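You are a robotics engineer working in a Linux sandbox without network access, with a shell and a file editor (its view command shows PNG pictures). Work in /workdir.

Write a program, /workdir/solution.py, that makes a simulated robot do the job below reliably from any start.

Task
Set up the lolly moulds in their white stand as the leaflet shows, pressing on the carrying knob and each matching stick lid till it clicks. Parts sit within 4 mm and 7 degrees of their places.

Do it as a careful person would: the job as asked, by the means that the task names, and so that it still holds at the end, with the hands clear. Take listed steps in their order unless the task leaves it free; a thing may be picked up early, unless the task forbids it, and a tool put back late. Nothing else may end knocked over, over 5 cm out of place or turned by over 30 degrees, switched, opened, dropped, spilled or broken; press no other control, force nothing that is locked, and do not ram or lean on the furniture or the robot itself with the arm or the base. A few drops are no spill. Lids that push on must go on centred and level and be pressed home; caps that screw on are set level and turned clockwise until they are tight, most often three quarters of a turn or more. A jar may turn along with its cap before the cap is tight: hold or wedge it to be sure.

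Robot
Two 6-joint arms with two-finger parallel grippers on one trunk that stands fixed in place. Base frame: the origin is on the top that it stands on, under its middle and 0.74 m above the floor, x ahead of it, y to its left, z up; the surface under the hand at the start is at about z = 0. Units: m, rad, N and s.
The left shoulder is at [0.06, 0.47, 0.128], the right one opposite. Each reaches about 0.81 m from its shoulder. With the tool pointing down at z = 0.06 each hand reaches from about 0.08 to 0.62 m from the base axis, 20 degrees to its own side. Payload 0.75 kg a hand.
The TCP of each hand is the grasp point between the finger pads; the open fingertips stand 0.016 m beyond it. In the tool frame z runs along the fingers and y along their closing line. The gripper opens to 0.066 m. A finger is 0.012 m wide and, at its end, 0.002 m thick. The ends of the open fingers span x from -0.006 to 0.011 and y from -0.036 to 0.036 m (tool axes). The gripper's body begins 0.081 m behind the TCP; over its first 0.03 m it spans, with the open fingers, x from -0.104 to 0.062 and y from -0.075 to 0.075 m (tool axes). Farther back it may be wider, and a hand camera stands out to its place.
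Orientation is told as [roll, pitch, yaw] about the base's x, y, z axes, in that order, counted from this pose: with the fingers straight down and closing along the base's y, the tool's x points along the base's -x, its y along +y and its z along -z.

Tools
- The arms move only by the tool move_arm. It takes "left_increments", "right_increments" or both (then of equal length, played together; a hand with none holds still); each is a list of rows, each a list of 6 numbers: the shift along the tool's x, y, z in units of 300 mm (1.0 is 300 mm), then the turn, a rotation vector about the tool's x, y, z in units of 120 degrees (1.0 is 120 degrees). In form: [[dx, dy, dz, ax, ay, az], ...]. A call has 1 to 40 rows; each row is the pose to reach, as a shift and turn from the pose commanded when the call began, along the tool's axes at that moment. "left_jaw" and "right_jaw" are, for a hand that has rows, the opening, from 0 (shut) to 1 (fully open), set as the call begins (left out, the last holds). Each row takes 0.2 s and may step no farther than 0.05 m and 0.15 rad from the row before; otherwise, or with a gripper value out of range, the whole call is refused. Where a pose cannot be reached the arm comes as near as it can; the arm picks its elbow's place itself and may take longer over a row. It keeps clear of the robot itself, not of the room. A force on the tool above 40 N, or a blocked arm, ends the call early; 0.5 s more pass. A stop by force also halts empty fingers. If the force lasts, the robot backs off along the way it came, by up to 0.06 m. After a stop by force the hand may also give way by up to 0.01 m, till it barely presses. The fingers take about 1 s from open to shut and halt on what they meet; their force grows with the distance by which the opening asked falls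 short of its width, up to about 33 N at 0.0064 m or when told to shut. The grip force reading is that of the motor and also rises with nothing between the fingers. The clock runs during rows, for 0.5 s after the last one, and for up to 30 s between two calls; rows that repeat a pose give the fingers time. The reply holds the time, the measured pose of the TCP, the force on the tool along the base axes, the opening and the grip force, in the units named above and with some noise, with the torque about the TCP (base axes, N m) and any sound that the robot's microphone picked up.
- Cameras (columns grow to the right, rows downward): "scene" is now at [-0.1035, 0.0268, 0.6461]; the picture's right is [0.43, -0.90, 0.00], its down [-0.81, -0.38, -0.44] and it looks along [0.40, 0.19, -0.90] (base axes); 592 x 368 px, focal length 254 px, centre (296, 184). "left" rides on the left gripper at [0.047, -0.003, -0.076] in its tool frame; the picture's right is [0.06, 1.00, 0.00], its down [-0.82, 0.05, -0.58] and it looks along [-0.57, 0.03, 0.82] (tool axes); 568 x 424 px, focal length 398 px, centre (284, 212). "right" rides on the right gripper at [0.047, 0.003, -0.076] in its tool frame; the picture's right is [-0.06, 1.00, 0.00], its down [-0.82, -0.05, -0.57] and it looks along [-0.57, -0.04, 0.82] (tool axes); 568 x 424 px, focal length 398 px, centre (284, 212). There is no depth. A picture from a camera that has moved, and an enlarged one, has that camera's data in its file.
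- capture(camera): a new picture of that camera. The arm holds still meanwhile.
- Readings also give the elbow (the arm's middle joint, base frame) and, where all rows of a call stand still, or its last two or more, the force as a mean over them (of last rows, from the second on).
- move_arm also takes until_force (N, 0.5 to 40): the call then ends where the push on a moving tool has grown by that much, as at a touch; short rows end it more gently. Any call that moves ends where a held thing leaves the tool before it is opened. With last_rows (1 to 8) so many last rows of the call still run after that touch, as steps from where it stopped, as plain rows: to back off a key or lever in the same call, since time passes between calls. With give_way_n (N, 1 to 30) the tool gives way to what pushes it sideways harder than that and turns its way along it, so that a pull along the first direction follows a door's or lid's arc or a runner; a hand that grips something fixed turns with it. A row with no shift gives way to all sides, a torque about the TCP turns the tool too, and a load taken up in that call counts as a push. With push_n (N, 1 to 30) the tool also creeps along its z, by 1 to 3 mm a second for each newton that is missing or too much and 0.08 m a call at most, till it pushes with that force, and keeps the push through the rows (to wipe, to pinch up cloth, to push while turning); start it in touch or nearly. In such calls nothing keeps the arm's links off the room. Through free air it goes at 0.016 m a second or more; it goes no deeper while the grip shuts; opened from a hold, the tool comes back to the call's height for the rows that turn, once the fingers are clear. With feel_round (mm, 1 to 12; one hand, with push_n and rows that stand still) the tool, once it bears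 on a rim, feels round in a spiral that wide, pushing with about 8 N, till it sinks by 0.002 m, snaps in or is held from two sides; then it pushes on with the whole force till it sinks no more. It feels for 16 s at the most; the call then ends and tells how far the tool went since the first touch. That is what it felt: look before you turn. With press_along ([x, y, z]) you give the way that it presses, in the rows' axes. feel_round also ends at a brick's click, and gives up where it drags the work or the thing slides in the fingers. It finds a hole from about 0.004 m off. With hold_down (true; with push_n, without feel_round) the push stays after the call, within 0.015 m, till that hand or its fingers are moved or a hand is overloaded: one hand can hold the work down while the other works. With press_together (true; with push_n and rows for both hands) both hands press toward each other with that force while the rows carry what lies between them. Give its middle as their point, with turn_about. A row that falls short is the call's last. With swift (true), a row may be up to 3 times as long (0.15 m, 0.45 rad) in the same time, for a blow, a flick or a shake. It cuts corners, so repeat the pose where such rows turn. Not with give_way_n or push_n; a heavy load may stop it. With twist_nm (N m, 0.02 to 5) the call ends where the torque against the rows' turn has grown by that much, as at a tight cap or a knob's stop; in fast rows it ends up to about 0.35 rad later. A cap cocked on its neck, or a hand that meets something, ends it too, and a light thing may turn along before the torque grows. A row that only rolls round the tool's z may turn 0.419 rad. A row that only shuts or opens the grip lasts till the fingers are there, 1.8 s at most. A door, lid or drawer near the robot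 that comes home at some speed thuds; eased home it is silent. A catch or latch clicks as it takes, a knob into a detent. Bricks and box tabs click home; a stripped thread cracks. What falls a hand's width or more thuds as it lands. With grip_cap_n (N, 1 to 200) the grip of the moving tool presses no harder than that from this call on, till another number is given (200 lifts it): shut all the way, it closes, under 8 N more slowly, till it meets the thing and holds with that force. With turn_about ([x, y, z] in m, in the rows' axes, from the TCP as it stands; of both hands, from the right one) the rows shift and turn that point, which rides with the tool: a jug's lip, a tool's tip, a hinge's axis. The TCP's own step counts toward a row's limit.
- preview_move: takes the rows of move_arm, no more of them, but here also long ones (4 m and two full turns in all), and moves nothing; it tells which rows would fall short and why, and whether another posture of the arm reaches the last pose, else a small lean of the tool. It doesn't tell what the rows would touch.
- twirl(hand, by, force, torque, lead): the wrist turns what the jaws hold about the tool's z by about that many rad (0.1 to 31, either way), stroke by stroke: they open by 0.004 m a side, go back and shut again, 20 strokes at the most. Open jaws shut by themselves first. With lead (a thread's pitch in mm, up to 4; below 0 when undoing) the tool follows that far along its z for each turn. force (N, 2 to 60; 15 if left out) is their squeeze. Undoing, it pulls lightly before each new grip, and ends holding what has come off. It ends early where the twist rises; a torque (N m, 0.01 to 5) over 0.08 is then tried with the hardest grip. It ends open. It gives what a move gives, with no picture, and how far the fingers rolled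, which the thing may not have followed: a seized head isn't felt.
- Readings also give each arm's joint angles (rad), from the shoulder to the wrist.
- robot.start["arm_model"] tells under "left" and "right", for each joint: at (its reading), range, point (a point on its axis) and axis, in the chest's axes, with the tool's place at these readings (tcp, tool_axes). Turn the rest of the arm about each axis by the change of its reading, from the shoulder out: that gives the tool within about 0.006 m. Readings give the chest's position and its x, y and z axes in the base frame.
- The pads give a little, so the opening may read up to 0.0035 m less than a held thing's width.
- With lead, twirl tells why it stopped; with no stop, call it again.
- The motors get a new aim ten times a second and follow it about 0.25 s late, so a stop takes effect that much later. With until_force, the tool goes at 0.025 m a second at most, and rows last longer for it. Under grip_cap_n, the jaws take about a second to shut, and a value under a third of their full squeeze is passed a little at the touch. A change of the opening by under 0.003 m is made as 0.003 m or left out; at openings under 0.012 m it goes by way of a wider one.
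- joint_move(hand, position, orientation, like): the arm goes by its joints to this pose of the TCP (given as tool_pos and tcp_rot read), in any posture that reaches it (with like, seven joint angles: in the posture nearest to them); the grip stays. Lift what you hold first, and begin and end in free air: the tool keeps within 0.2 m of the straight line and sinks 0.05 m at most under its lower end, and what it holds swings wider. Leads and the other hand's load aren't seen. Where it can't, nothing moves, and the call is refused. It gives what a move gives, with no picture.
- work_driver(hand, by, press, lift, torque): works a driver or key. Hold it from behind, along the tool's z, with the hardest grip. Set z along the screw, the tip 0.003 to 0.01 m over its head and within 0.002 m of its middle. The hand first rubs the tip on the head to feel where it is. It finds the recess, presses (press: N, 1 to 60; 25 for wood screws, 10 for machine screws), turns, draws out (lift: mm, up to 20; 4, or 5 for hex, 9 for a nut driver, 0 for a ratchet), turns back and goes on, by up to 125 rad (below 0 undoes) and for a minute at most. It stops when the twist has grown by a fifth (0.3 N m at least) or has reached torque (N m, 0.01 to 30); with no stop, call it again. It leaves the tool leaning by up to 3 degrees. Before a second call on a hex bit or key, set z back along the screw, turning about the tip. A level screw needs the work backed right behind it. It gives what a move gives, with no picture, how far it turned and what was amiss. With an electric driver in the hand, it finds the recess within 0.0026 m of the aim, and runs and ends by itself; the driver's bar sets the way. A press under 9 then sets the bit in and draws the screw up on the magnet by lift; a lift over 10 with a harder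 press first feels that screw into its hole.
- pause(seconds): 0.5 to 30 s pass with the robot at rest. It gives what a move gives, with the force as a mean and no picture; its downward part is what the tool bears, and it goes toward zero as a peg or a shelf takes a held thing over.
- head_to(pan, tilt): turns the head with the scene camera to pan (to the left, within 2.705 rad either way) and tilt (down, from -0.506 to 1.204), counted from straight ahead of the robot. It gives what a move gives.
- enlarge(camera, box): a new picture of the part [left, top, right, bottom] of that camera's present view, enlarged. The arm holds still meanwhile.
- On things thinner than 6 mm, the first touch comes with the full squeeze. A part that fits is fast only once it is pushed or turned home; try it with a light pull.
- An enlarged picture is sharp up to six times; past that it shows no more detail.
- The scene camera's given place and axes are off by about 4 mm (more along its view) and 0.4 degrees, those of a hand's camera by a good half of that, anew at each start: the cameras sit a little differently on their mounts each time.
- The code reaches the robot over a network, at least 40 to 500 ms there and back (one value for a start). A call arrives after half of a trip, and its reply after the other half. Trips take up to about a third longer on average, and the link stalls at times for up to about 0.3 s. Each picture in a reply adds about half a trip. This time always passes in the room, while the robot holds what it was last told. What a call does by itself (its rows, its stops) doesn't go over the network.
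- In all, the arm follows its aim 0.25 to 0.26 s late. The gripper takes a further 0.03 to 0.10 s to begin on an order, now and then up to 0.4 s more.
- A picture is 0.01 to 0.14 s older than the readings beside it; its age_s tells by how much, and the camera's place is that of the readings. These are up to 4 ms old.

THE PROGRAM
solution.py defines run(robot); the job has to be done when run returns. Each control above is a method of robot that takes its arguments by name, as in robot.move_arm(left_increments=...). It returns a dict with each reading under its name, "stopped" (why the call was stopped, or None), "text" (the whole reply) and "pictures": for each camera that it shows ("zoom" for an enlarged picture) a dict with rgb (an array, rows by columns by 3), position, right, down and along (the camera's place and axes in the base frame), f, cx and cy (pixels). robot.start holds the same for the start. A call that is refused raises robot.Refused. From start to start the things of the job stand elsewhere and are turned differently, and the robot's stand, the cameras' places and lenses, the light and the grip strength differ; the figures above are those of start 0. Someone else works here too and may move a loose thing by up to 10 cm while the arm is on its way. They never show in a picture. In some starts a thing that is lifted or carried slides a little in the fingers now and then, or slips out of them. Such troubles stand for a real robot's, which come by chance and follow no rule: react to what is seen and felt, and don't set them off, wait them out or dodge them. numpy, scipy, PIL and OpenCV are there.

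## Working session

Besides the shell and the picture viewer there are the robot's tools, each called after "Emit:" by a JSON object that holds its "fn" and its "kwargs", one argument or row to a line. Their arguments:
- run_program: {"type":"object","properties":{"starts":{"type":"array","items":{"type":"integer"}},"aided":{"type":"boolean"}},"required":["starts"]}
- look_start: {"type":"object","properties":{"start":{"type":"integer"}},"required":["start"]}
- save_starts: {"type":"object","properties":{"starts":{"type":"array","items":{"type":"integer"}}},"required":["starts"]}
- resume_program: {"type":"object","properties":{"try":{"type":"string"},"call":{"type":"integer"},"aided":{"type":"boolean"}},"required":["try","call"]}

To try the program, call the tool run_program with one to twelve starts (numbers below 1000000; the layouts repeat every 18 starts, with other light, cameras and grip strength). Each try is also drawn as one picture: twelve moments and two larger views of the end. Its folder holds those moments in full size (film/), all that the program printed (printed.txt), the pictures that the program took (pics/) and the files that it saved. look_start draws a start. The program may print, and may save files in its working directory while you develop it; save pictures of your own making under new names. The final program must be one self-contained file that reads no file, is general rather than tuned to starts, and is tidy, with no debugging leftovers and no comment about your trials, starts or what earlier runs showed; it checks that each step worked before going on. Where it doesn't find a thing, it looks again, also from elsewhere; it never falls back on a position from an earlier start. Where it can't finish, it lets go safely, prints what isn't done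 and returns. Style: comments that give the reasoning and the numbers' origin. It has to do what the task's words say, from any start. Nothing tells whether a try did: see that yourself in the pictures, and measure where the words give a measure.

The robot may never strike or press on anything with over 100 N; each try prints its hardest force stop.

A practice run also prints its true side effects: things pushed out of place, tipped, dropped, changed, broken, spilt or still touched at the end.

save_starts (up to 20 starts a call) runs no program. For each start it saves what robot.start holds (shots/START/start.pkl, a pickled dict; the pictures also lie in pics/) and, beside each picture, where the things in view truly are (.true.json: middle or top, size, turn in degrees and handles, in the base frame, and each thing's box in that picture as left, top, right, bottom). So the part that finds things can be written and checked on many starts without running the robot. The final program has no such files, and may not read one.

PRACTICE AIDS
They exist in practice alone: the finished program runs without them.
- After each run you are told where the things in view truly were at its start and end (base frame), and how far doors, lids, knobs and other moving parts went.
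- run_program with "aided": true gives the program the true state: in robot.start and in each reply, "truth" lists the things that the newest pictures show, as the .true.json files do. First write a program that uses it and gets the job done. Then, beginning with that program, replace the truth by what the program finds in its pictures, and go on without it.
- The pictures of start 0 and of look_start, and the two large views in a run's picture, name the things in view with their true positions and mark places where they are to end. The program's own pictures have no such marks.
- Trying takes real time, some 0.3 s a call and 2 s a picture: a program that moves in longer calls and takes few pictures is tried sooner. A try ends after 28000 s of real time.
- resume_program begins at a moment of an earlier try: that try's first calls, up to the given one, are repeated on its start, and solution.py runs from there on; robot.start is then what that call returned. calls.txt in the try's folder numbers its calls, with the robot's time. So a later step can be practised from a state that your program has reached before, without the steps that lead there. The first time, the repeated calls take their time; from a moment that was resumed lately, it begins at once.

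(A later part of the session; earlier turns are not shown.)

Emit:
{"fn": "run_program", "kwargs": {
  "starts": [104,96,85,87,81,83,84,88,89,90,91,97]
}}

```text
start 104: the program ran to its end; ended at 1544 s after 852 calls; force stops 0; side effects: none; picture: runs/031_start104/film.png
truly, at the start (base frame, m): lolly stand middle [0.215, 0.151, 0.032], turned -27.0 degrees; pink lolly mould middle [0.364, 0.306, 0.043], turned -97.0 degrees; yellow lolly mould middle [0.439, 0.407, 0.043], turned -149.0 degrees; teal lolly mould middle [0.364, 0.227, 0.043], turned 2.0 degrees; teal lolly mould middle [0.637, 0.431, 0.043], turned -171.0 degrees; yellow lolly mould middle [0.375, 0.365, 0.043], turned -166.0 degrees; pink lolly mould middle [0.369, 0.122, 0.043], turned -36.0 degrees; pink stick lid middle [0.168, -0.004, 0.017], turned 130.0 degrees; yellow stick lid middle [0.461, 0.054, 0.017], turned 23.0 degrees; teal stick lid middle [0.282, -0.088, 0.015], turned 128.0 degrees; teal stick lid middle [0.23, -0.131, 0.017], turned -13.0 degrees; yellow stick lid middle [0.387, 0.061, 0.017], turned 96.0 degrees; pink stick lid middle [0.423, -0.142, 0.017], turned 167.0 degrees; carrying knob middle [0.493, -0.186, 0.014], turned -174.0 degrees; drying holder middle [0.35, -0.024, 0.035], turned -89.0 degrees; guide post middle [0.413, -0.288, 0.099], turned -90.0 degrees
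truly, at the end (base frame, m): lolly stand middle [0.212, 0.142, 0.032], turned -24.0 degrees; pink lolly mould middle [0.275, 0.16, 0.049], turned -24.0 degrees; yellow lolly mould middle [0.195, 0.103, 0.049], turned -24.0 degrees; teal lolly mould middle [0.239, 0.082, 0.049], turned -24.0 degrees; teal lolly mould middle [0.183, 0.201, 0.049], turned -24.0 degrees; yellow lolly mould middle [0.23, 0.18, 0.049], turned -24.0 degrees; pink lolly mould middle [0.149, 0.124, 0.049], turned -24.0 degrees; pink stick lid middle [0.275, 0.16, 0.085], turned 156.0 degrees; yellow stick lid middle [0.23, 0.18, 0.085], turned -24.0 degrees; teal stick lid middle [0.183, 0.201, 0.085], turned 155.0 degrees; teal stick lid middle [0.239, 0.082, 0.085], turned 155.0 degrees; yellow stick lid middle [0.195, 0.103, 0.085], turned 155.0 degrees; pink stick lid middle [0.149, 0.124, 0.085], turned -24.0 degrees; carrying knob middle [0.212, 0.142, 0.102], turned -109.0 degrees; guide post middle [0.413, -0.352, 0.099], turned -90.0 degrees; guide post middle [0.413, -0.288, 0.099], turned -90.0 degrees
The knob, the six moulds and their lids are in place.

start 96: the program ran to its end; ended at 1624 s after 999 calls; force stops 0; side effects: none; picture: runs/031_start96/film.png
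truly, at the start (base frame, m): lolly stand middle [0.352, 0.037, 0.032], turned -37.0 degrees; pink lolly mould middle [0.461, 0.306, 0.043], turned 113.0 degrees; yellow lolly mould middle [0.32, 0.326, 0.043], turned 87.0 degrees; teal lolly mould middle [0.179, 0.26, 0.043], turned -146.0 degrees; teal lolly mould middle [0.251, 0.271, 0.043], turned -98.0 degrees; yellow lolly mould middle [0.176, 0.097, 0.043], turned -153.0 degrees; pink lolly mould middle [0.288, 0.202, 0.043], turned -45.0 degrees; pink stick lid middle [0.201, -0.101, 0.017], turned 95.0 degrees; yellow stick lid middle [0.285, -0.299, 0.017], turned 150.0 degrees; teal stick lid middle [0.137, -0.152, 0.017], turned 98.0 degrees; teal stick lid middle [0.429, -0.271, 0.017], turned -9.0 degrees; yellow stick lid middle [0.216, -0.279, 0.017], turned 45.0 degrees; pink stick lid middle [0.33, -0.17, 0.064], turned 0.0 degrees; carrying knob middle [0.14, 0.0, 0.014], turned 8.0 degrees; drying holder middle [0.308, -0.17, 0.035], turned -90.0 degrees; lolly set leaflet middle [0.577, 0.02, 0.133], turned -90.0 degrees
truly, at the end (base frame, m): lolly stand middle [0.364, 0.028, 0.032], turned -38.0 degrees; pink lolly mould middle [0.429, 0.032, 0.049], turned 142.0 degrees; yellow lolly mould middle [0.391, 0.062, 0.049], turned -38.0 degrees; teal lolly mould middle [0.377, -0.037, 0.049], turned -38.0 degrees; teal lolly mould middle [0.352, 0.092, 0.049], turned -38.0 degrees; yellow lolly mould middle [0.337, -0.007, 0.049], turned -38.0 degrees; pink lolly mould middle [0.297, 0.024, 0.049], turned -38.0 degrees; pink stick lid middle [0.429, 0.032, 0.085], turned -38.0 degrees; yellow stick lid middle [0.391, 0.062, 0.085], turned -38.0 degrees; teal stick lid middle [0.352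, 0.092, 0.085], turned 142.0 degrees; teal stick lid middle [0.377, -0.037, 0.085], turned 142.0 degrees; yellow stick lid middle [0.337, -0.007, 0.085], turned 142.0 degrees; pink stick lid middle [0.297, 0.024, 0.085], turned 142.0 degrees; carrying knob middle [0.364, 0.028, 0.102], turned 77.0 degrees; guide post middle [0.363, -0.438, 0.099], turned -90.0 degrees; guide post middle [0.363, -0.502, 0.099], turned -90.0 degrees
The knob, the six moulds and their lids are in place.

start 85: the program ran to its end; ended at 1264 s after 772 calls; force stops 0; side effects: none; picture: runs/031_start85/film.png
truly, at the start (base frame, m): lolly stand middle [0.379, 0.212, 0.032], turned -156.0 degrees; pink lolly mould middle [0.147, 0.309, 0.043], turned 96.0 degrees; yellow lolly mould middle [0.1, 0.186, 0.043], turned -80.0 degrees; teal lolly mould middle [0.255, 0.06, 0.043], turned 85.0 degrees; teal lolly mould middle [0.155, 0.113, 0.043], turned 26.0 degrees; yellow lolly mould middle [0.27, 0.414, 0.043], turned -141.0 degrees; pink lolly mould middle [0.422, 0.4, 0.043], turned -176.0 degrees; pink stick lid middle [0.471, -0.046, 0.014], turned -161.0 degrees; yellow stick lid middle [0.372, -0.22, 0.017], turned -99.0 degrees; teal stick lid middle [0.329, -0.277, 0.017], turned -73.0 degrees; teal stick lid middle [0.456, -0.21, 0.017], turned -140.0 degrees; yellow stick lid middle [0.194, -0.015, 0.017], turned 4.0 degrees; pink stick lid middle [0.326, -0.041, 0.017], turned 66.0 degrees; carrying knob middle [0.282, -0.185, 0.014], turned -18.0 degrees; drying holder middle [0.338, -0.122, 0.035], turned -93.0 degrees; lolly set leaflet middle [0.617, 0.053, 0.133], turned -93.0 degrees
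truly, at the end (base frame, m): lolly stand middle [0.377, 0.209, 0.032], turned -156.0 degrees; pink lolly mould middle [0.404, 0.269, 0.049], turned -156.0 degrees; yellow lolly mould middle [0.396, 0.17, 0.049], turned 24.0 degrees; teal lolly mould middle [0.313, 0.228, 0.049], turned -156.0 degrees; teal lolly mould middle [0.44, 0.19, 0.049], turned 24.0 degrees; yellow lolly mould middle [0.358, 0.249, 0.049], turned 24.0 degrees; pink lolly mould middle [0.349, 0.151, 0.049], turned 24.0 degrees; pink stick lid middle [0.404, 0.269, 0.085], turned -156.0 degrees; yellow stick lid middle [0.396, 0.17, 0.085], turned 25.0 degrees; teal stick lid middle [0.44, 0.19, 0.085], turned -156.0 degrees; teal stick lid middle [0.313, 0.228, 0.085], turned -156.0 degrees; yellow stick lid middle [0.358, 0.249, 0.085], turned -156.0 degrees; pink stick lid middle [0.349, 0.151, 0.085], turned 24.0 degrees; carrying knob middle [0.377, 0.209, 0.102], turned 82.0 degrees; guide post middle [0.413, -0.452, 0.099], turned -90.0 degrees; guide post middle [0.413, -0.388, 0.099], turned -90.0 degrees
The knob, the six moulds and their lids are in place.

start 87: the program ran to its end; ended at 1170 s after 823 calls; force stops 0; side effects: none; picture: runs/031_start87/film.png
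truly, at the start (base frame, m): lolly stand middle [0.414, 0.222, 0.032], turned -174.0 degrees; pink lolly mould middle [0.29, 0.448, 0.043], turned 75.0 degrees; yellow lolly mould middle [0.259, 0.158, 0.043], turned 119.0 degrees; teal lolly mould middle [0.446, 0.489, 0.043], turned -174.0 degrees; teal lolly mould middle [0.397, 0.389, 0.043], turned -6.0 degrees; yellow lolly mould middle [0.173, 0.255, 0.043], turned -9.0 degrees; pink lolly mould middle [0.328, 0.358, 0.043], turned -25.0 degrees; pink stick lid middle [0.208, 0.034, 0.017], turned -2.0 degrees; yellow stick lid middle [0.196, 0.186, 0.017], turned -18.0 degrees; teal stick lid middle [0.265, 0.231, 0.017], turned -91.0 degrees; teal stick lid middle [0.248, -0.13, 0.017], turned -139.0 degrees; yellow stick lid middle [0.496, 0.052, 0.017], turned -46.0 degrees; pink stick lid middle [0.446, -0.143, 0.017], turned 153.0 degrees; carrying knob middle [0.356, -0.132, 0.014], turned -93.0 degrees; guide post middle [0.413, -0.352, 0.099], turned -90.0 degrees; press base middle [0.353, -0.55, 0.02], turned -90.0 degrees
truly, at the end (base frame, m): lolly stand middle [0.428, 0.214, 0.032], turned -172.0 degrees; pink lolly mould middle [0.472, 0.265, 0.049], turned -172.0 degrees; yellow lolly mould middle [0.432, 0.171, 0.049], turned -172.0 degrees; teal lolly mould middle [0.371, 0.251, 0.049], turned 8.0 degrees; teal lolly mould middle [0.483, 0.178, 0.049], turned -173.0 degrees; yellow lolly mould middle [0.422, 0.258, 0.049], turned -172.0 degrees; pink lolly mould middle [0.385, 0.165, 0.049], turned 8.0 degrees; pink stick lid middle [0.472, 0.265, 0.085], turned 8.0 degrees; yellow stick lid middle [0.432, 0.171, 0.085], turned -172.0 degrees; teal stick lid middle [0.371, 0.251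, 0.085], turned -173.0 degrees; teal stick lid middle [0.483, 0.178, 0.085], turned 8.0 degrees; yellow stick lid middle [0.422, 0.258, 0.085], turned 9.0 degrees; pink stick lid middle [0.385, 0.165, 0.085], turned 8.0 degrees; carrying knob middle [0.428, 0.214, 0.102], turned 67.0 degrees; guide post middle [0.413, -0.352, 0.099], turned -90.0 degrees; guide post middle [0.413, -0.288, 0.099], turned -90.0 degrees
The knob, the six moulds and their lids are in place.

start 81: the program ran to its end; ended at 1166 s after 827 calls; force stops 0; side effects: none; picture: runs/031_start81/film.png
truly, at the start (base frame, m): lolly stand middle [0.37, -0.017, 0.032], turned -173.0 degrees; pink lolly mould middle [0.073, 0.247, 0.043], turned -139.0 degrees; yellow lolly mould middle [0.057, 0.324, 0.043], turned 93.0 degrees; teal lolly mould middle [0.325, 0.125, 0.043], turned -107.0 degrees; teal lolly mould middle [0.158, 0.288, 0.043], turned -106.0 degrees; yellow lolly mould middle [0.432, 0.157, 0.043], turned -33.0 degrees; pink lolly mould middle [0.22, 0.026, 0.043], turned 21.0 degrees; pink stick lid middle [0.204, -0.283, 0.017], turned -27.0 degrees; yellow stick lid middle [0.116, -0.111, 0.017], turned 53.0 degrees; teal stick lid middle [0.105, 0.121, 0.017], turned 170.0 degrees; teal stick lid middle [0.32, -0.211, 0.015], turned 88.0 degrees; yellow stick lid middle [0.161, 0.022, 0.017], turned -14.0 degrees; pink stick lid middle [0.372, -0.294, 0.017], turned -50.0 degrees; carrying knob middle [0.274, -0.288, 0.013], turned 47.0 degrees; drying holder middle [0.289, -0.164, 0.035], turned -88.0 degrees; lolly set leaflet middle [0.583, 0.041, 0.133], turned -91.0 degrees
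truly, at the end (base frame, m): lolly stand middle [0.36, -0.012, 0.032], turned -171.0 degrees; pink lolly mould middle [0.403, 0.039, 0.049], turned 9.0 degrees; yellow lolly mould middle [0.353, 0.031, 0.049], turned -171.0 degrees; teal lolly mould middle [0.416, -0.048, 0.049], turned -171.0 degrees; teal lolly mould middle [0.305, 0.023, 0.049], turned -171.0 degrees; yellow lolly mould middle [0.368, -0.054, 0.049], turned 9.0 degrees; pink lolly mould middle [0.319, -0.063, 0.049], turned -171.0 degrees; pink stick lid middle [0.319, -0.063, 0.085], turned 9.0 degrees; yellow stick lid middle [0.353, 0.031, 0.085], turned 8.0 degrees; teal stick lid middle [0.416, -0.048, 0.085], turned 9.0 degrees; teal stick lid middle [0.305, 0.023, 0.085], turned 9.0 degrees; yellow stick lid middle [0.368, -0.054, 0.085], turned -172.0 degrees; pink stick lid middle [0.403, 0.039, 0.085], turned -171.0 degrees; carrying knob middle [0.36, -0.012, 0.102], turned 151.0 degrees; guide post middle [0.363, -0.438, 0.099], turned -90.0 degrees; guide post middle [0.363, -0.502, 0.099], turned -90.0 degrees
The knob, the six moulds and their lids are in place.

start 83: the program ran to its end; ended at 1239 s after 819 calls; force stops 0; side effects: none; picture: runs/031_start83/film.png
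truly, at the start (base frame, m): lolly stand middle [0.113, 0.164, 0.032], turned 172.0 degrees; pink lolly mould middle [0.246, 0.088, 0.043], turned 179.0 degrees; yellow lolly mould middle [0.185, -0.081, 0.043], turned 138.0 degrees; teal lolly mould middle [0.413, 0.309, 0.043], turned 11.0 degrees; teal lolly mould middle [0.112, 0.028, 0.043], turned 128.0 degrees; yellow lolly mould middle [0.391, 0.235, 0.043], turned -37.0 degrees; pink lolly mould middle [0.266, 0.212, 0.043], turned -54.0 degrees; pink stick lid middle [0.381, 0.089, 0.017], turned -145.0 degrees; yellow stick lid middle [0.421, -0.009, 0.017], turned 163.0 degrees; teal stick lid middle [0.094, -0.163, 0.017], turned 177.0 degrees; teal stick lid middle [0.279, -0.106, 0.015], turned -137.0 degrees; yellow stick lid middle [0.252, -0.278, 0.017], turned -35.0 degrees; pink stick lid middle [0.449, -0.238, 0.017], turned 170.0 degrees; carrying knob middle [0.379, -0.252, 0.013], turned -103.0 degrees; drying holder middle [0.308, -0.17, 0.035], turned -90.0 degrees; lolly set leaflet middle [0.577, 0.02, 0.133], turned -90.0 degrees
truly, at the end (base frame, m): lolly stand middle [0.13, 0.149, 0.032], turned 173.0 degrees; pink lolly mould middle [0.184, 0.185, 0.049], turned -7.0 degrees; yellow lolly mould middle [0.134, 0.191, 0.049], turned 174.0 degrees; teal lolly mould middle [0.086, 0.198, 0.049], turned 173.0 degrees; teal lolly mould middle [0.174, 0.1, 0.049], turned -8.0 degrees; yellow lolly mould middle [0.125, 0.107, 0.049], turned -7.0 degrees; pink lolly mould middle [0.075, 0.112, 0.049], turned 174.0 degrees; pink stick lid middle [0.184, 0.185, 0.085], turned 173.0 degrees; yellow stick lid middle [0.134, 0.191, 0.085], turned -6.0 degrees; teal stick lid middle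 [0.174, 0.1, 0.085], turned -8.0 degrees; teal stick lid middle [0.086, 0.198, 0.085], turned -7.0 degrees; yellow stick lid middle [0.125, 0.107, 0.085], turned -7.0 degrees; pink stick lid middle [0.075, 0.112, 0.085], turned -7.0 degrees; carrying knob middle [0.13, 0.149, 0.102], turned 11.0 degrees; guide post middle [0.363, -0.438, 0.099], turned -90.0 degrees; guide post middle [0.363, -0.502, 0.099], turned -90.0 degrees
The knob, the six moulds and their lids are in place.

start 84: the program ran to its end; ended at 1361 s after 771 calls; force stops 0; side effects: none; picture: runs/031_start84/film.png
truly, at the start (base frame, m): lolly stand middle [0.282, -0.019, 0.032], turned 96.0 degrees; pink lolly mould middle [0.275, 0.166, 0.043], turned 61.0 degrees; yellow lolly mould middle [0.105, 0.204, 0.043], turned -57.0 degrees; teal lolly mould middle [0.288, 0.289, 0.043], turned 127.0 degrees; teal lolly mould middle [0.13, 0.049, 0.043], turned 46.0 degrees; yellow lolly mould middle [0.424, 0.01, 0.043], turned 77.0 degrees; pink lolly mould middle [0.18, 0.282, 0.043], turned 139.0 degrees; pink stick lid middle [0.288, -0.268, 0.017], turned -48.0 degrees; yellow stick lid middle [0.415, -0.258, 0.017], turned 35.0 degrees; teal stick lid middle [0.171, -0.1, 0.017], turned -25.0 degrees; teal stick lid middle [0.32, -0.35, 0.017], turned -159.0 degrees; yellow stick lid middle [0.183, -0.31, 0.017], turned 168.0 degrees; pink stick lid middle [0.122, -0.233, 0.017], turned -26.0 degrees; carrying knob middle [0.201, -0.264, 0.013], turned -65.0 degrees; drying holder middle [0.296, -0.174, 0.035], turned -87.0 degrees; lolly set leaflet middle [0.584, 0.031, 0.133], turned -90.0 degrees
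truly, at the end (base frame, m): lolly stand middle [0.273, -0.004, 0.032], turned 94.0 degrees; pink lolly mould middle [0.32, -0.051, 0.049], turned 94.0 degrees; yellow lolly mould middle [0.315, 0.0, 0.049], turned -86.0 degrees; teal lolly mould middle [0.233, -0.057, 0.049], turned -85.0 degrees; teal lolly mould middle [0.311, 0.05, 0.049], turned -86.0 degrees; yellow lolly mould middle [0.231, -0.006, 0.049], turned 95.0 degrees; pink lolly mould middle [0.226, 0.042, 0.049], turned -85.0 degrees; pink stick lid middle [0.32, -0.051, 0.085], turned 94.0 degrees; yellow stick lid middle [0.231, -0.006, 0.085], turned -84.0 degrees; teal stick lid middle [0.311, 0.05, 0.085], turned -86.0 degrees; teal stick lid middle [0.233, -0.057, 0.085], turned -85.0 degrees; yellow stick lid middle [0.315, 0.0, 0.085], turned 94.0 degrees; pink stick lid middle [0.226, 0.042, 0.085], turned -84.0 degrees; carrying knob middle [0.273, -0.004, 0.102], turned 53.0 degrees; guide post middle [0.363, -0.438, 0.099], turned -90.0 degrees; guide post middle [0.363, -0.502, 0.099], turned -90.0 degrees
The knob, the six moulds and their lids are in place.

start 88: the program ran to its end; ended at 1312 s after 869 calls; force stops 0; side effects: none; picture: runs/031_start88/film.png
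truly, at the start (base frame, m): lolly stand middle [0.418, 0.089, 0.032], turned -172.0 degrees; pink lolly mould middle [0.277, 0.329, 0.043], turned 122.0 degrees; yellow lolly mould middle [0.109, 0.133, 0.043], turned 12.0 degrees; teal lolly mould middle [0.601, 0.327, 0.043], turned -132.0 degrees; teal lolly mould middle [0.433, 0.288, 0.043], turned 121.0 degrees; yellow lolly mould middle [0.486, 0.222, 0.043], turned -172.0 degrees; pink lolly mould middle [0.186, 0.056, 0.043], turned -87.0 degrees; pink stick lid middle [0.223, 0.165, 0.017], turned -169.0 degrees; yellow stick lid middle [0.405, -0.234, 0.017], turned -113.0 degrees; teal stick lid middle [0.238, -0.018, 0.017], turned 1.0 degrees; teal stick lid middle [0.48, -0.061, 0.017], turned 65.0 degrees; yellow stick lid middle [0.405, -0.03, 0.016], turned 91.0 degrees; pink stick lid middle [0.264, -0.234, 0.017], turned -142.0 degrees; carrying knob middle [0.092, -0.081, 0.014], turned -103.0 degrees; drying holder middle [0.358, -0.12, 0.035], turned -90.0 degrees; lolly set leaflet middle [0.627, 0.07, 0.133], turned -90.0 degrees
truly, at the end (base frame, m): lolly stand middle [0.405, 0.096, 0.032], turned -176.0 degrees; pink lolly mould middle [0.358, 0.05, 0.049], turned 4.0 degrees; yellow lolly mould middle [0.401, 0.139, 0.049], turned 3.0 degrees; teal lolly mould middle [0.352, 0.136, 0.049], turned -177.0 degrees; teal lolly mould middle [0.456, 0.057, 0.049], turned 3.0 degrees; yellow lolly mould middle [0.407, 0.053, 0.049], turned 3.0 degrees; pink lolly mould middle [0.453, 0.143, 0.049], turned 4.0 degrees; pink stick lid middle [0.453, 0.143, 0.085], turned -175.0 degrees; yellow stick lid middle [0.407, 0.053, 0.085], turned 4.0 degrees; teal stick lid middle [0.456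, 0.057, 0.085], turned 4.0 degrees; teal stick lid middle [0.352, 0.136, 0.085], turned 3.0 degrees; yellow stick lid middle [0.401, 0.139, 0.085], turned 3.0 degrees; pink stick lid middle [0.358, 0.05, 0.085], turned 4.0 degrees; carrying knob middle [0.405, 0.096, 0.102], turned 140.0 degrees; guide post middle [0.413, -0.452, 0.099], turned -90.0 degrees; guide post middle [0.413, -0.388, 0.099], turned -90.0 degrees
The knob, the six moulds and their lids are in place.

start 89: the program ran to its end; ended at 1622 s after 999 calls; force stops 0; side effects: none; picture: runs/031_start89/film.png
truly, at the start (base frame, m): lolly stand middle [0.39, 0.099, 0.032], turned 88.0 degrees; pink lolly mould middle [0.37, 0.405, 0.043], turned -93.0 degrees; yellow lolly mould middle [0.144, 0.227, 0.043], turned -159.0 degrees; teal lolly mould middle [0.174, 0.378, 0.043], turned -119.0 degrees; teal lolly mould middle [0.261, 0.262, 0.043], turned -115.0 degrees; yellow lolly mould middle [0.465, 0.382, 0.043], turned -98.0 degrees; pink lolly mould middle [0.344, 0.252, 0.043], turned -8.0 degrees; pink stick lid middle [0.264, -0.201, 0.017], turned 104.0 degrees; yellow stick lid middle [0.47, -0.14, 0.015], turned 121.0 degrees; teal stick lid middle [0.161, -0.117, 0.017], turned -67.0 degrees; teal stick lid middle [0.395, -0.155, 0.017], turned -103.0 degrees; yellow stick lid middle [0.23, 0.183, 0.017], turned 133.0 degrees; pink stick lid middle [0.159, 0.028, 0.017], turned 143.0 degrees; carrying knob middle [0.4, -0.215, 0.013], turned -58.0 degrees; guide post middle [0.413, -0.402, 0.099], turned -90.0 degrees; guide post middle [0.413, -0.338, 0.099], turned -90.0 degrees
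truly, at the end (base frame, m): lolly stand middle [0.391, 0.095, 0.032], turned 88.0 degrees; pink lolly mould middle [0.432, 0.044, 0.049], turned -92.0 degrees; yellow lolly mould middle [0.347, 0.096, 0.049], turned -92.0 degrees; teal lolly mould middle [0.347, 0.047, 0.049], turned 88.0 degrees; teal lolly mould middle [0.435, 0.143, 0.049], turned -92.0 degrees; yellow lolly mould middle [0.433, 0.093, 0.049], turned 88.0 degrees; pink lolly mould middle [0.35, 0.146, 0.049], turned 88.0 degrees; pink stick lid middle [0.35, 0.146, 0.085], turned 88.0 degrees; yellow stick lid middle [0.347, 0.096, 0.085], turned 88.0 degrees; teal stick lid middle [0.435, 0.143, 0.085], turned -92.0 degrees; teal stick lid middle [0.347, 0.047, 0.085], turned 87.0 degrees; yellow stick lid middle [0.433, 0.093, 0.085], turned -92.0 degrees; pink stick lid middle [0.432, 0.044, 0.085], turned 87.0 degrees; carrying knob middle [0.391, 0.095, 0.102], turned -69.0 degrees; guide post middle [0.413, -0.402, 0.099], turned -90.0 degrees; guide post middle [0.413, -0.338, 0.099], turned -90.0 degrees
The knob, the six moulds and their lids are in place.

start 90: the program ran to its end; ended at 1261 s after 912 calls; force stops 0; side effects: none; picture: runs/031_start90/film.png
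truly, at the start (base frame, m): lolly stand middle [0.334, 0.222, 0.032], turned 6.0 degrees; pink lolly mould middle [0.338, 0.54, 0.043], turned -83.0 degrees; yellow lolly mould middle [0.323, 0.397, 0.043], turned 54.0 degrees; teal lolly mould middle [0.295, 0.339, 0.043], turned -85.0 degrees; teal lolly mould middle [0.465, 0.232, 0.043], turned -152.0 degrees; yellow lolly mould middle [0.212, 0.367, 0.043], turned -15.0 degrees; pink lolly mould middle [0.426, 0.44, 0.043], turned -177.0 degrees; pink stick lid middle [0.288, -0.14, 0.017], turned 86.0 degrees; yellow stick lid middle [0.418, -0.113, 0.017], turned -66.0 degrees; teal stick lid middle [0.157, 0.021, 0.017], turned -58.0 degrees; teal stick lid middle [0.228, -0.061, 0.017], turned -132.0 degrees; yellow stick lid middle [0.327, 0.09, 0.015], turned -74.0 degrees; pink stick lid middle [0.191, 0.124, 0.017], turned -107.0 degrees; carrying knob middle [0.453, 0.098, 0.014], turned -172.0 degrees; press base middle [0.353, -0.5, 0.02], turned -90.0 degrees; guide post middle [0.413, -0.302, 0.099], turned -90.0 degrees
truly, at the end (base frame, m): lolly stand middle [0.364, 0.213, 0.032], turned 10.0 degrees; pink lolly mould middle [0.405, 0.265, 0.049], turned 10.0 degrees; yellow lolly mould middle [0.357, 0.255, 0.049], turned 10.0 degrees; teal lolly mould middle [0.306, 0.246, 0.049], turned -170.0 degrees; teal lolly mould middle [0.419, 0.18, 0.049], turned 10.0 degrees; yellow lolly mould middle [0.371, 0.172, 0.049], turned 9.0 degrees; pink lolly mould middle [0.322, 0.162, 0.049], turned -169.0 degrees; pink stick lid middle [0.405, 0.265, 0.085], turned -170.0 degrees; yellow stick lid middle [0.371, 0.172, 0.085], turned -171.0 degrees; teal stick lid middle [0.419, 0.18,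 0.085], turned 11.0 degrees; teal stick lid middle [0.306, 0.246, 0.085], turned 10.0 degrees; yellow stick lid middle [0.357, 0.255, 0.085], turned 10.0 degrees; pink stick lid middle [0.322, 0.162, 0.085], turned -169.0 degrees; carrying knob middle [0.364, 0.213, 0.102], turned -158.0 degrees; guide post middle [0.413, -0.302, 0.099], turned -90.0 degrees; press base middle [0.353, -0.5, 0.02], turned -90.0 degrees
The knob, the six moulds and their lids are in place.

start 91: the program ran to its end; ended at 1383 s after 938 calls; force stops 0; side effects: none; picture: runs/031_start91/film.png
truly, at the start (base frame, m): lolly stand middle [0.233, -0.045, 0.032], turned 91.0 degrees; pink lolly mould middle [0.227, 0.086, 0.043], turned -73.0 degrees; yellow lolly mould middle [0.102, -0.038, 0.043], turned 3.0 degrees; teal lolly mould middle [0.309, 0.101, 0.043], turned 170.0 degrees; teal lolly mould middle [0.021, 0.22, 0.043], turned -143.0 degrees; yellow lolly mould middle [0.394, 0.095, 0.043], turned 100.0 degrees; pink lolly mould middle [0.181, 0.224, 0.043], turned -81.0 degrees; pink stick lid middle [0.377, -0.321, 0.017], turned -113.0 degrees; yellow stick lid middle [0.301, -0.394, 0.017], turned 36.0 degrees; teal stick lid middle [0.134, -0.263, 0.017], turned 10.0 degrees; teal stick lid middle [0.106, -0.112, 0.017], turned -127.0 degrees; yellow stick lid middle [0.22, -0.305, 0.017], turned 23.0 degrees; pink stick lid middle [0.383, -0.125, 0.017], turned 166.0 degrees; carrying knob middle [0.084, -0.188, 0.014], turned 41.0 degrees; drying holder middle [0.289, -0.199, 0.035], turned -87.0 degrees; lolly set leaflet middle [0.579, 0.07, 0.133], turned -92.0 degrees
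truly, at the end (base frame, m): lolly stand middle [0.229, -0.041, 0.032], turned 91.0 degrees; pink lolly mould middle [0.273, -0.091, 0.049], turned 91.0 degrees; yellow lolly mould middle [0.272, -0.041, 0.049], turned 91.0 degrees; teal lolly mould middle [0.271, 0.009, 0.049], turned -89.0 degrees; teal lolly mould middle [0.186, -0.092, 0.049], turned 91.0 degrees; yellow lolly mould middle [0.186, -0.043, 0.049], turned -89.0 degrees; pink lolly mould middle [0.186, 0.007, 0.049], turned 91.0 degrees; pink stick lid middle [0.273, -0.091, 0.085], turned -89.0 degrees; yellow stick lid middle [0.186, -0.043, 0.085], turned 91.0 degrees; teal stick lid middle [0.271, 0.009, 0.085], turned -88.0 degrees; teal stick lid middle [0.186, -0.092, 0.085], turned 91.0 degrees; yellow stick lid middle [0.272, -0.041, 0.085], turned -89.0 degrees; pink stick lid middle [0.186, 0.007, 0.085], turned 91.0 degrees; carrying knob middle [0.229, -0.041, 0.102], turned 175.0 degrees; guide post middle [0.359, -0.464, 0.099], turned -87.0 degrees; guide post middle [0.363, -0.528, 0.099], turned -87.0 degrees
The knob, the six moulds and their lids are in place.

start 97: the program ran to its end; ended at 1222 s after 811 calls; force stops 0; side effects: none; picture: runs/031_start97/film.png
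truly, at the start (base frame, m): lolly stand middle [0.353, 0.22, 0.032], turned -90.0 degrees; pink lolly mould middle [0.208, 0.301, 0.043], turned -91.0 degrees; yellow lolly mould middle [0.192, 0.239, 0.043], turned -123.0 degrees; teal lolly mould middle [0.352, 0.535, 0.043], turned -75.0 degrees; teal lolly mould middle [0.349, 0.364, 0.043], turned -174.0 degrees; yellow lolly mould middle [0.421, 0.44, 0.043], turned -59.0 degrees; pink lolly mould middle [0.204, 0.417, 0.043], turned -107.0 degrees; pink stick lid middle [0.419, -0.117, 0.017], turned 41.0 degrees; yellow stick lid middle [0.485, 0.202, 0.017], turned -70.0 degrees; teal stick lid middle [0.166, -0.059, 0.017], turned 9.0 degrees; teal stick lid middle [0.273, 0.1, 0.017], turned 109.0 degrees; yellow stick lid middle [0.419, -0.044, 0.017], turned -157.0 degrees; pink stick lid middle [0.189, 0.148, 0.017], turned -127.0 degrees; carrying knob middle [0.236, -0.074, 0.013], turned -70.0 degrees; press base middle [0.353, -0.5, 0.02], turned -90.0 degrees; guide post middle [0.413, -0.302, 0.099], turned -90.0 degrees
truly, at the end (base frame, m): lolly stand middle [0.336, 0.212, 0.032], turned -86.0 degrees; pink lolly mould middle [0.289, 0.26, 0.049], turned 93.0 degrees; yellow lolly mould middle [0.293, 0.209, 0.049], turned 94.0 degrees; teal lolly mould middle [0.376, 0.266, 0.049], turned -86.0 degrees; teal lolly mould middle [0.297, 0.16, 0.049], turned 94.0 degrees; yellow lolly mould middle [0.379, 0.216, 0.049], turned -86.0 degrees; pink lolly mould middle [0.382, 0.165, 0.049], turned -86.0 degrees; pink stick lid middle [0.382, 0.165, 0.085], turned 94.0 degrees; yellow stick lid middle [0.293, 0.209, 0.085], turned 94.0 degrees; teal stick lid middle [0.376, 0.266, 0.085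], turned 94.0 degrees; teal stick lid middle [0.297, 0.16, 0.085], turned 94.0 degrees; yellow stick lid middle [0.379, 0.216, 0.085], turned 95.0 degrees; pink stick lid middle [0.289, 0.26, 0.085], turned -87.0 degrees; carrying knob middle [0.336, 0.212, 0.102], turned -61.0 degrees; guide post middle [0.413, -0.302, 0.099], turned -90.0 degrees; press base middle [0.353, -0.5, 0.02], turned -90.0 degrees
The knob, the six moulds and their lids are in place.
```

```bash
cd /workdir; python3 dev/summ.py 031_start{104,96,85,87,81,83,84,88,89,90,91,97} | grep -v "^[0-9]* [a-zA-Z]* pi[LR]\( ta[LR]\)* pu[LR]\(a[0-9]*\)\?\( [.,][Ss][Rr]\?\)\{1,2\} in\( click[0-9]*\)\?$" | cut -c1-300; grep -h "heard" runs/031_*/log.txt | grep -v snap | cut -c1-200; grep -H "INSPECT 13" runs/031_*/log.txt | cut -c1-140
```

```text
== 031_start104 
25 wK piR taL lost41:teal lid puL .S in click18 search84scene[(teallid,([285,-87,16]))]
308 tM piL lost312:yellow lid,pink lid taR taL puL ,SR in search386scene[(yellowlid,([466,57,16])),(pinklid,([428,-140,16]))]
555 pL piR taL puL regain591[-0.6 0. -0.4] [-0.4 -4.7 -0.3] .S in click18
== 031_start96 
78 tM piL
87 LAY teal mould search95scene[(tealmould,([102,243,43]))]
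202 CARRY caL(z92 w28 a0 c0.0) [-0.1 0. 0. ]
444 tL piR taL puL .sr .sr .sR in click22
715 yL piR taL puL ,sr .sr ,sr .sr ,sr !866:yellow lid doesn't find its opening! puL .S in click19
967 CARRY caR(z92 w28 a15 c0.3) [ 0.1 -0. -0. ]
== 031_start85 
386 tL piR regain397[ 2.7 0.6 19.5] [ 0.2 -22.5 0.8] taL puL .S in click22
== 031_start87 
649 yL piL
657 LAY yellow lid search665scene[(yellowlid,([161,88,16]))]
== 031_start81 
83 tM piL taR regain97[ 0.2 -0.1 -0.2] [ 0.1 0.2 -0. ] puRa31 .sR in
143 yM piR puRa46 ,s ,s ,s !208:yellow mould has swung between the pads! puRa30 .SR in
== 031_start83 
145 CARRY caL(z92 w28 a0 c0.0) [ 0. -0. 0.]
788 CARRY caL(z92 w28 a0 c0.0) [ 0. 0. -0.]
== 031_start84 
425 yL piR STOP432:stopped in row 8 (right hand): the held thing left the tool; the !432:ve of the right arm ended early (stopped in row 8 (right hand): the held thing left the tool; the commanded pose is now the measured one)! search439scene[(yellowlid,([429,-238,17]))]
== 031_start88 
25 wK piR STOP33:stopped in row 6 (right hand): the held thing left the tool; the !33:ve of the right arm ended early (stopped in row 6 (right hand): the held thing left the tool; the commanded pose is now the measured one)! search40scene[(whiteknob,False)] search45scene[(whiteknob,([95,-91,14]))]
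103 CARRY caL(z92 w28 a15 c0.3) [-0.1 0.1 0. ]
838 CARRY caL(z92 w28 a0 c0.0) [ 0.1 -0.1 -0. ]
== 031_start89 
81 pM piL
90 LAY pink mould search98scene[(pinkmould,([254,29,42]))]
384 pL piR STOP393:stopped in row 8 (right hand): the held thing left the tool; the !393:ve of the right arm ended early (stopped in row 8 (right hand): the held thing left the tool; the commanded pose is now the measured one)! search400scene[(pinklid,([294,-211,17]))]
459 yL piR lost462:yellow lid !462:yellow lid isn't where it was! search466scene[(yellowlid,([440,-233,29]))]
466 yL piR !474:fingers shut to 0 mm on the yellow lid!
480 yL piR !482:yellow lid has been moved!
486 yL piR !493:fingers shut to 0 mm on the yellow lid!
499 yL piR !502:yellow lid has been moved!
506 yL piR taL regain518[ 0.1 0.4 -0. ] [-0.1 0.1 -0.3] regain521[-1.5 0.8 -0.7] [ 2.3 -2.2 -3.1] puL .S in click17
626 tL piR taL puL ,sr .sr ,sr .S in click17
763 yL piR !766:yellow lid has been moved!
770 yL piR !777:fingers shut to 0 mm on the yellow lid!
783 yL piR !785:yellow lid has been moved!
789 yL piR !791:yellow lid has been moved!
795 yL piR
804 LAY yellow lid STOP806:stopped in row 11 (right hand): the held thing left the tool; th !806:ve of the right arm ended early (stopped in row 11 (right hand): the held thing left the tool; the commanded pose is now the measured one)! search812scene[(yellowlid,([157,113,15]))]
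== 031_start90 
761 CARRY caL(z92 w28 a0 c0.0) [-0. 0. 0.]
776 yL piL
787 LAY yellow lid search795scene[(yellowlid,([132,-88,16]))]
880 CARRY caL(z92 w28 a0 c0.0) [ 0. -0. -0.]
== 031_start91 
25 wK piR taL !39:white knob has slid! taL puLa14 .S in click14
270 yM piL puL ,sr ,s .SR in
399 pL piL
408 LAY pink lid search417scene[(pinklid,([333,172,29]))]
417 pL piL !419:pink lid has been moved!
423 pL piL !430:fingers shut to 0 mm on the pink lid!
436 pL piL !439:pink lid isn't where it was! search443scene[(pinklid,False)] search448scene[(pinklid,([333,172,29]))]
448 pL piL !450:pink lid has been moved!
454 pL piL !457:pink lid has been moved!
461 pL piL !463:pink lid has been moved!
467 pL piL !475:fingers shut to 3 mm on the pink lid!
481 pL piL !482:ve of the left arm ended early (left hand out of reach, approached as far as the arm can)!
486 pL piL !487:ve of the left arm ended early (left hand out of reach, approached as far as the arm can)!
491 pL piL lost496:pink lid !496:pink lid isn't where it was! search501scene[(pinklid,([330,170,29]))]
501 pL piL lost504:pink lid !504:pink lid isn't where it was! search508scene[(pinklid,([330,170,29]))]
508 pL piL !511:pink lid has been moved!
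515 pL piL !517:pink lid has been moved!
521 pL piL !528:fingers shut to 3 mm on the pink lid!
534 pL piR
543 LAY pink lid search551scene[(pinklid,False)] search556scene[(pinklid,([97,118,15]))]
== 031_start97 
612 yL piL
622 LAY yellow lid search630scene[(yellowlid,([131,-87,16]))]
690 CARRY caL(z92 w28 a0 c0.0) [0. 0.1 0. ]
777 CARRY caL(z92 w28 a0 c0.0) [-0. -0.1 -0. ]
runs/031_start104/log.txt:[852 2308s] INSPECT 13 calls 16 open [] worst (np.float64(1.0), 'yellow lid')
runs/031_start81/log.txt:[827 1836s] INSPECT 13 calls 16 open [] worst (np.float64(0.7), 'pink mould')
runs/031_start83/log.txt:[819 1977s] INSPECT 13 calls 16 open [] worst (np.float64(1.4), 'pink lid')
runs/031_start84/log.txt:[771 1994s] INSPECT 13 calls 16 open [] worst (np.float64(1.3), 'pink lid')
runs/031_start85/log.txt:[772 1894s] INSPECT 13 calls 16 open [] worst (np.float64(0.5), 'yellow mould')
runs/031_start87/log.txt:[823 1762s] INSPECT 13 calls 16 open [] worst (np.float64(1.4), 'pink mould')
runs/031_start88/log.txt:[869 1905s] INSPECT 13 calls 16 open [] worst (np.float64(1.0), 'pink mould')
runs/031_start89/log.txt:[999 2342s] INSPECT 13 calls 16 open [] worst (np.float64(0.8), 'yellow mould')
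runs/031_start90/log.txt:[912 1945s] INSPECT 13 calls 16 open [] worst (np.float64(0.7), 'teal lid')
runs/031_start91/log.txt:[938 2133s] INSPECT 13 calls 16 open [] worst (np.float64(1.0), 'pink lid')
runs/031_start96/log.txt:[999 2514s] INSPECT 13 calls 16 open [] worst (np.float64(0.8), 'yellow lid')
runs/031_start97/log.txt:[811 1818s] INSPECT 13 calls 16 open [] worst (np.float64(1.3), 'pink mould')
```

```bash
cd /workdir; ls; wc -l src/*.py; ls runs | tail -20
```

```text
dev
pics
runs
shots
solution.py
src
start0
tmp
   184 src/p1_geom.py
   123 src/p2_shapes.py
   203 src/p3_view.py
    63 src/p4_kin.py
   484 src/p5_world.py
   237 src/p6_space.py
   443 src/p7_plan.py
   214 src/p8_arm.py
   618 src/p9_job.py
  2569 total
030_start75
030_start76
030_start77
030_start78
030_start79
030_start80
030_start82
030_start86
031_start104
031_start81
031_start83
031_start84
031_start85
031_start87
031_start88
031_start89
031_start90
031_start91
031_start96
031_start97
```

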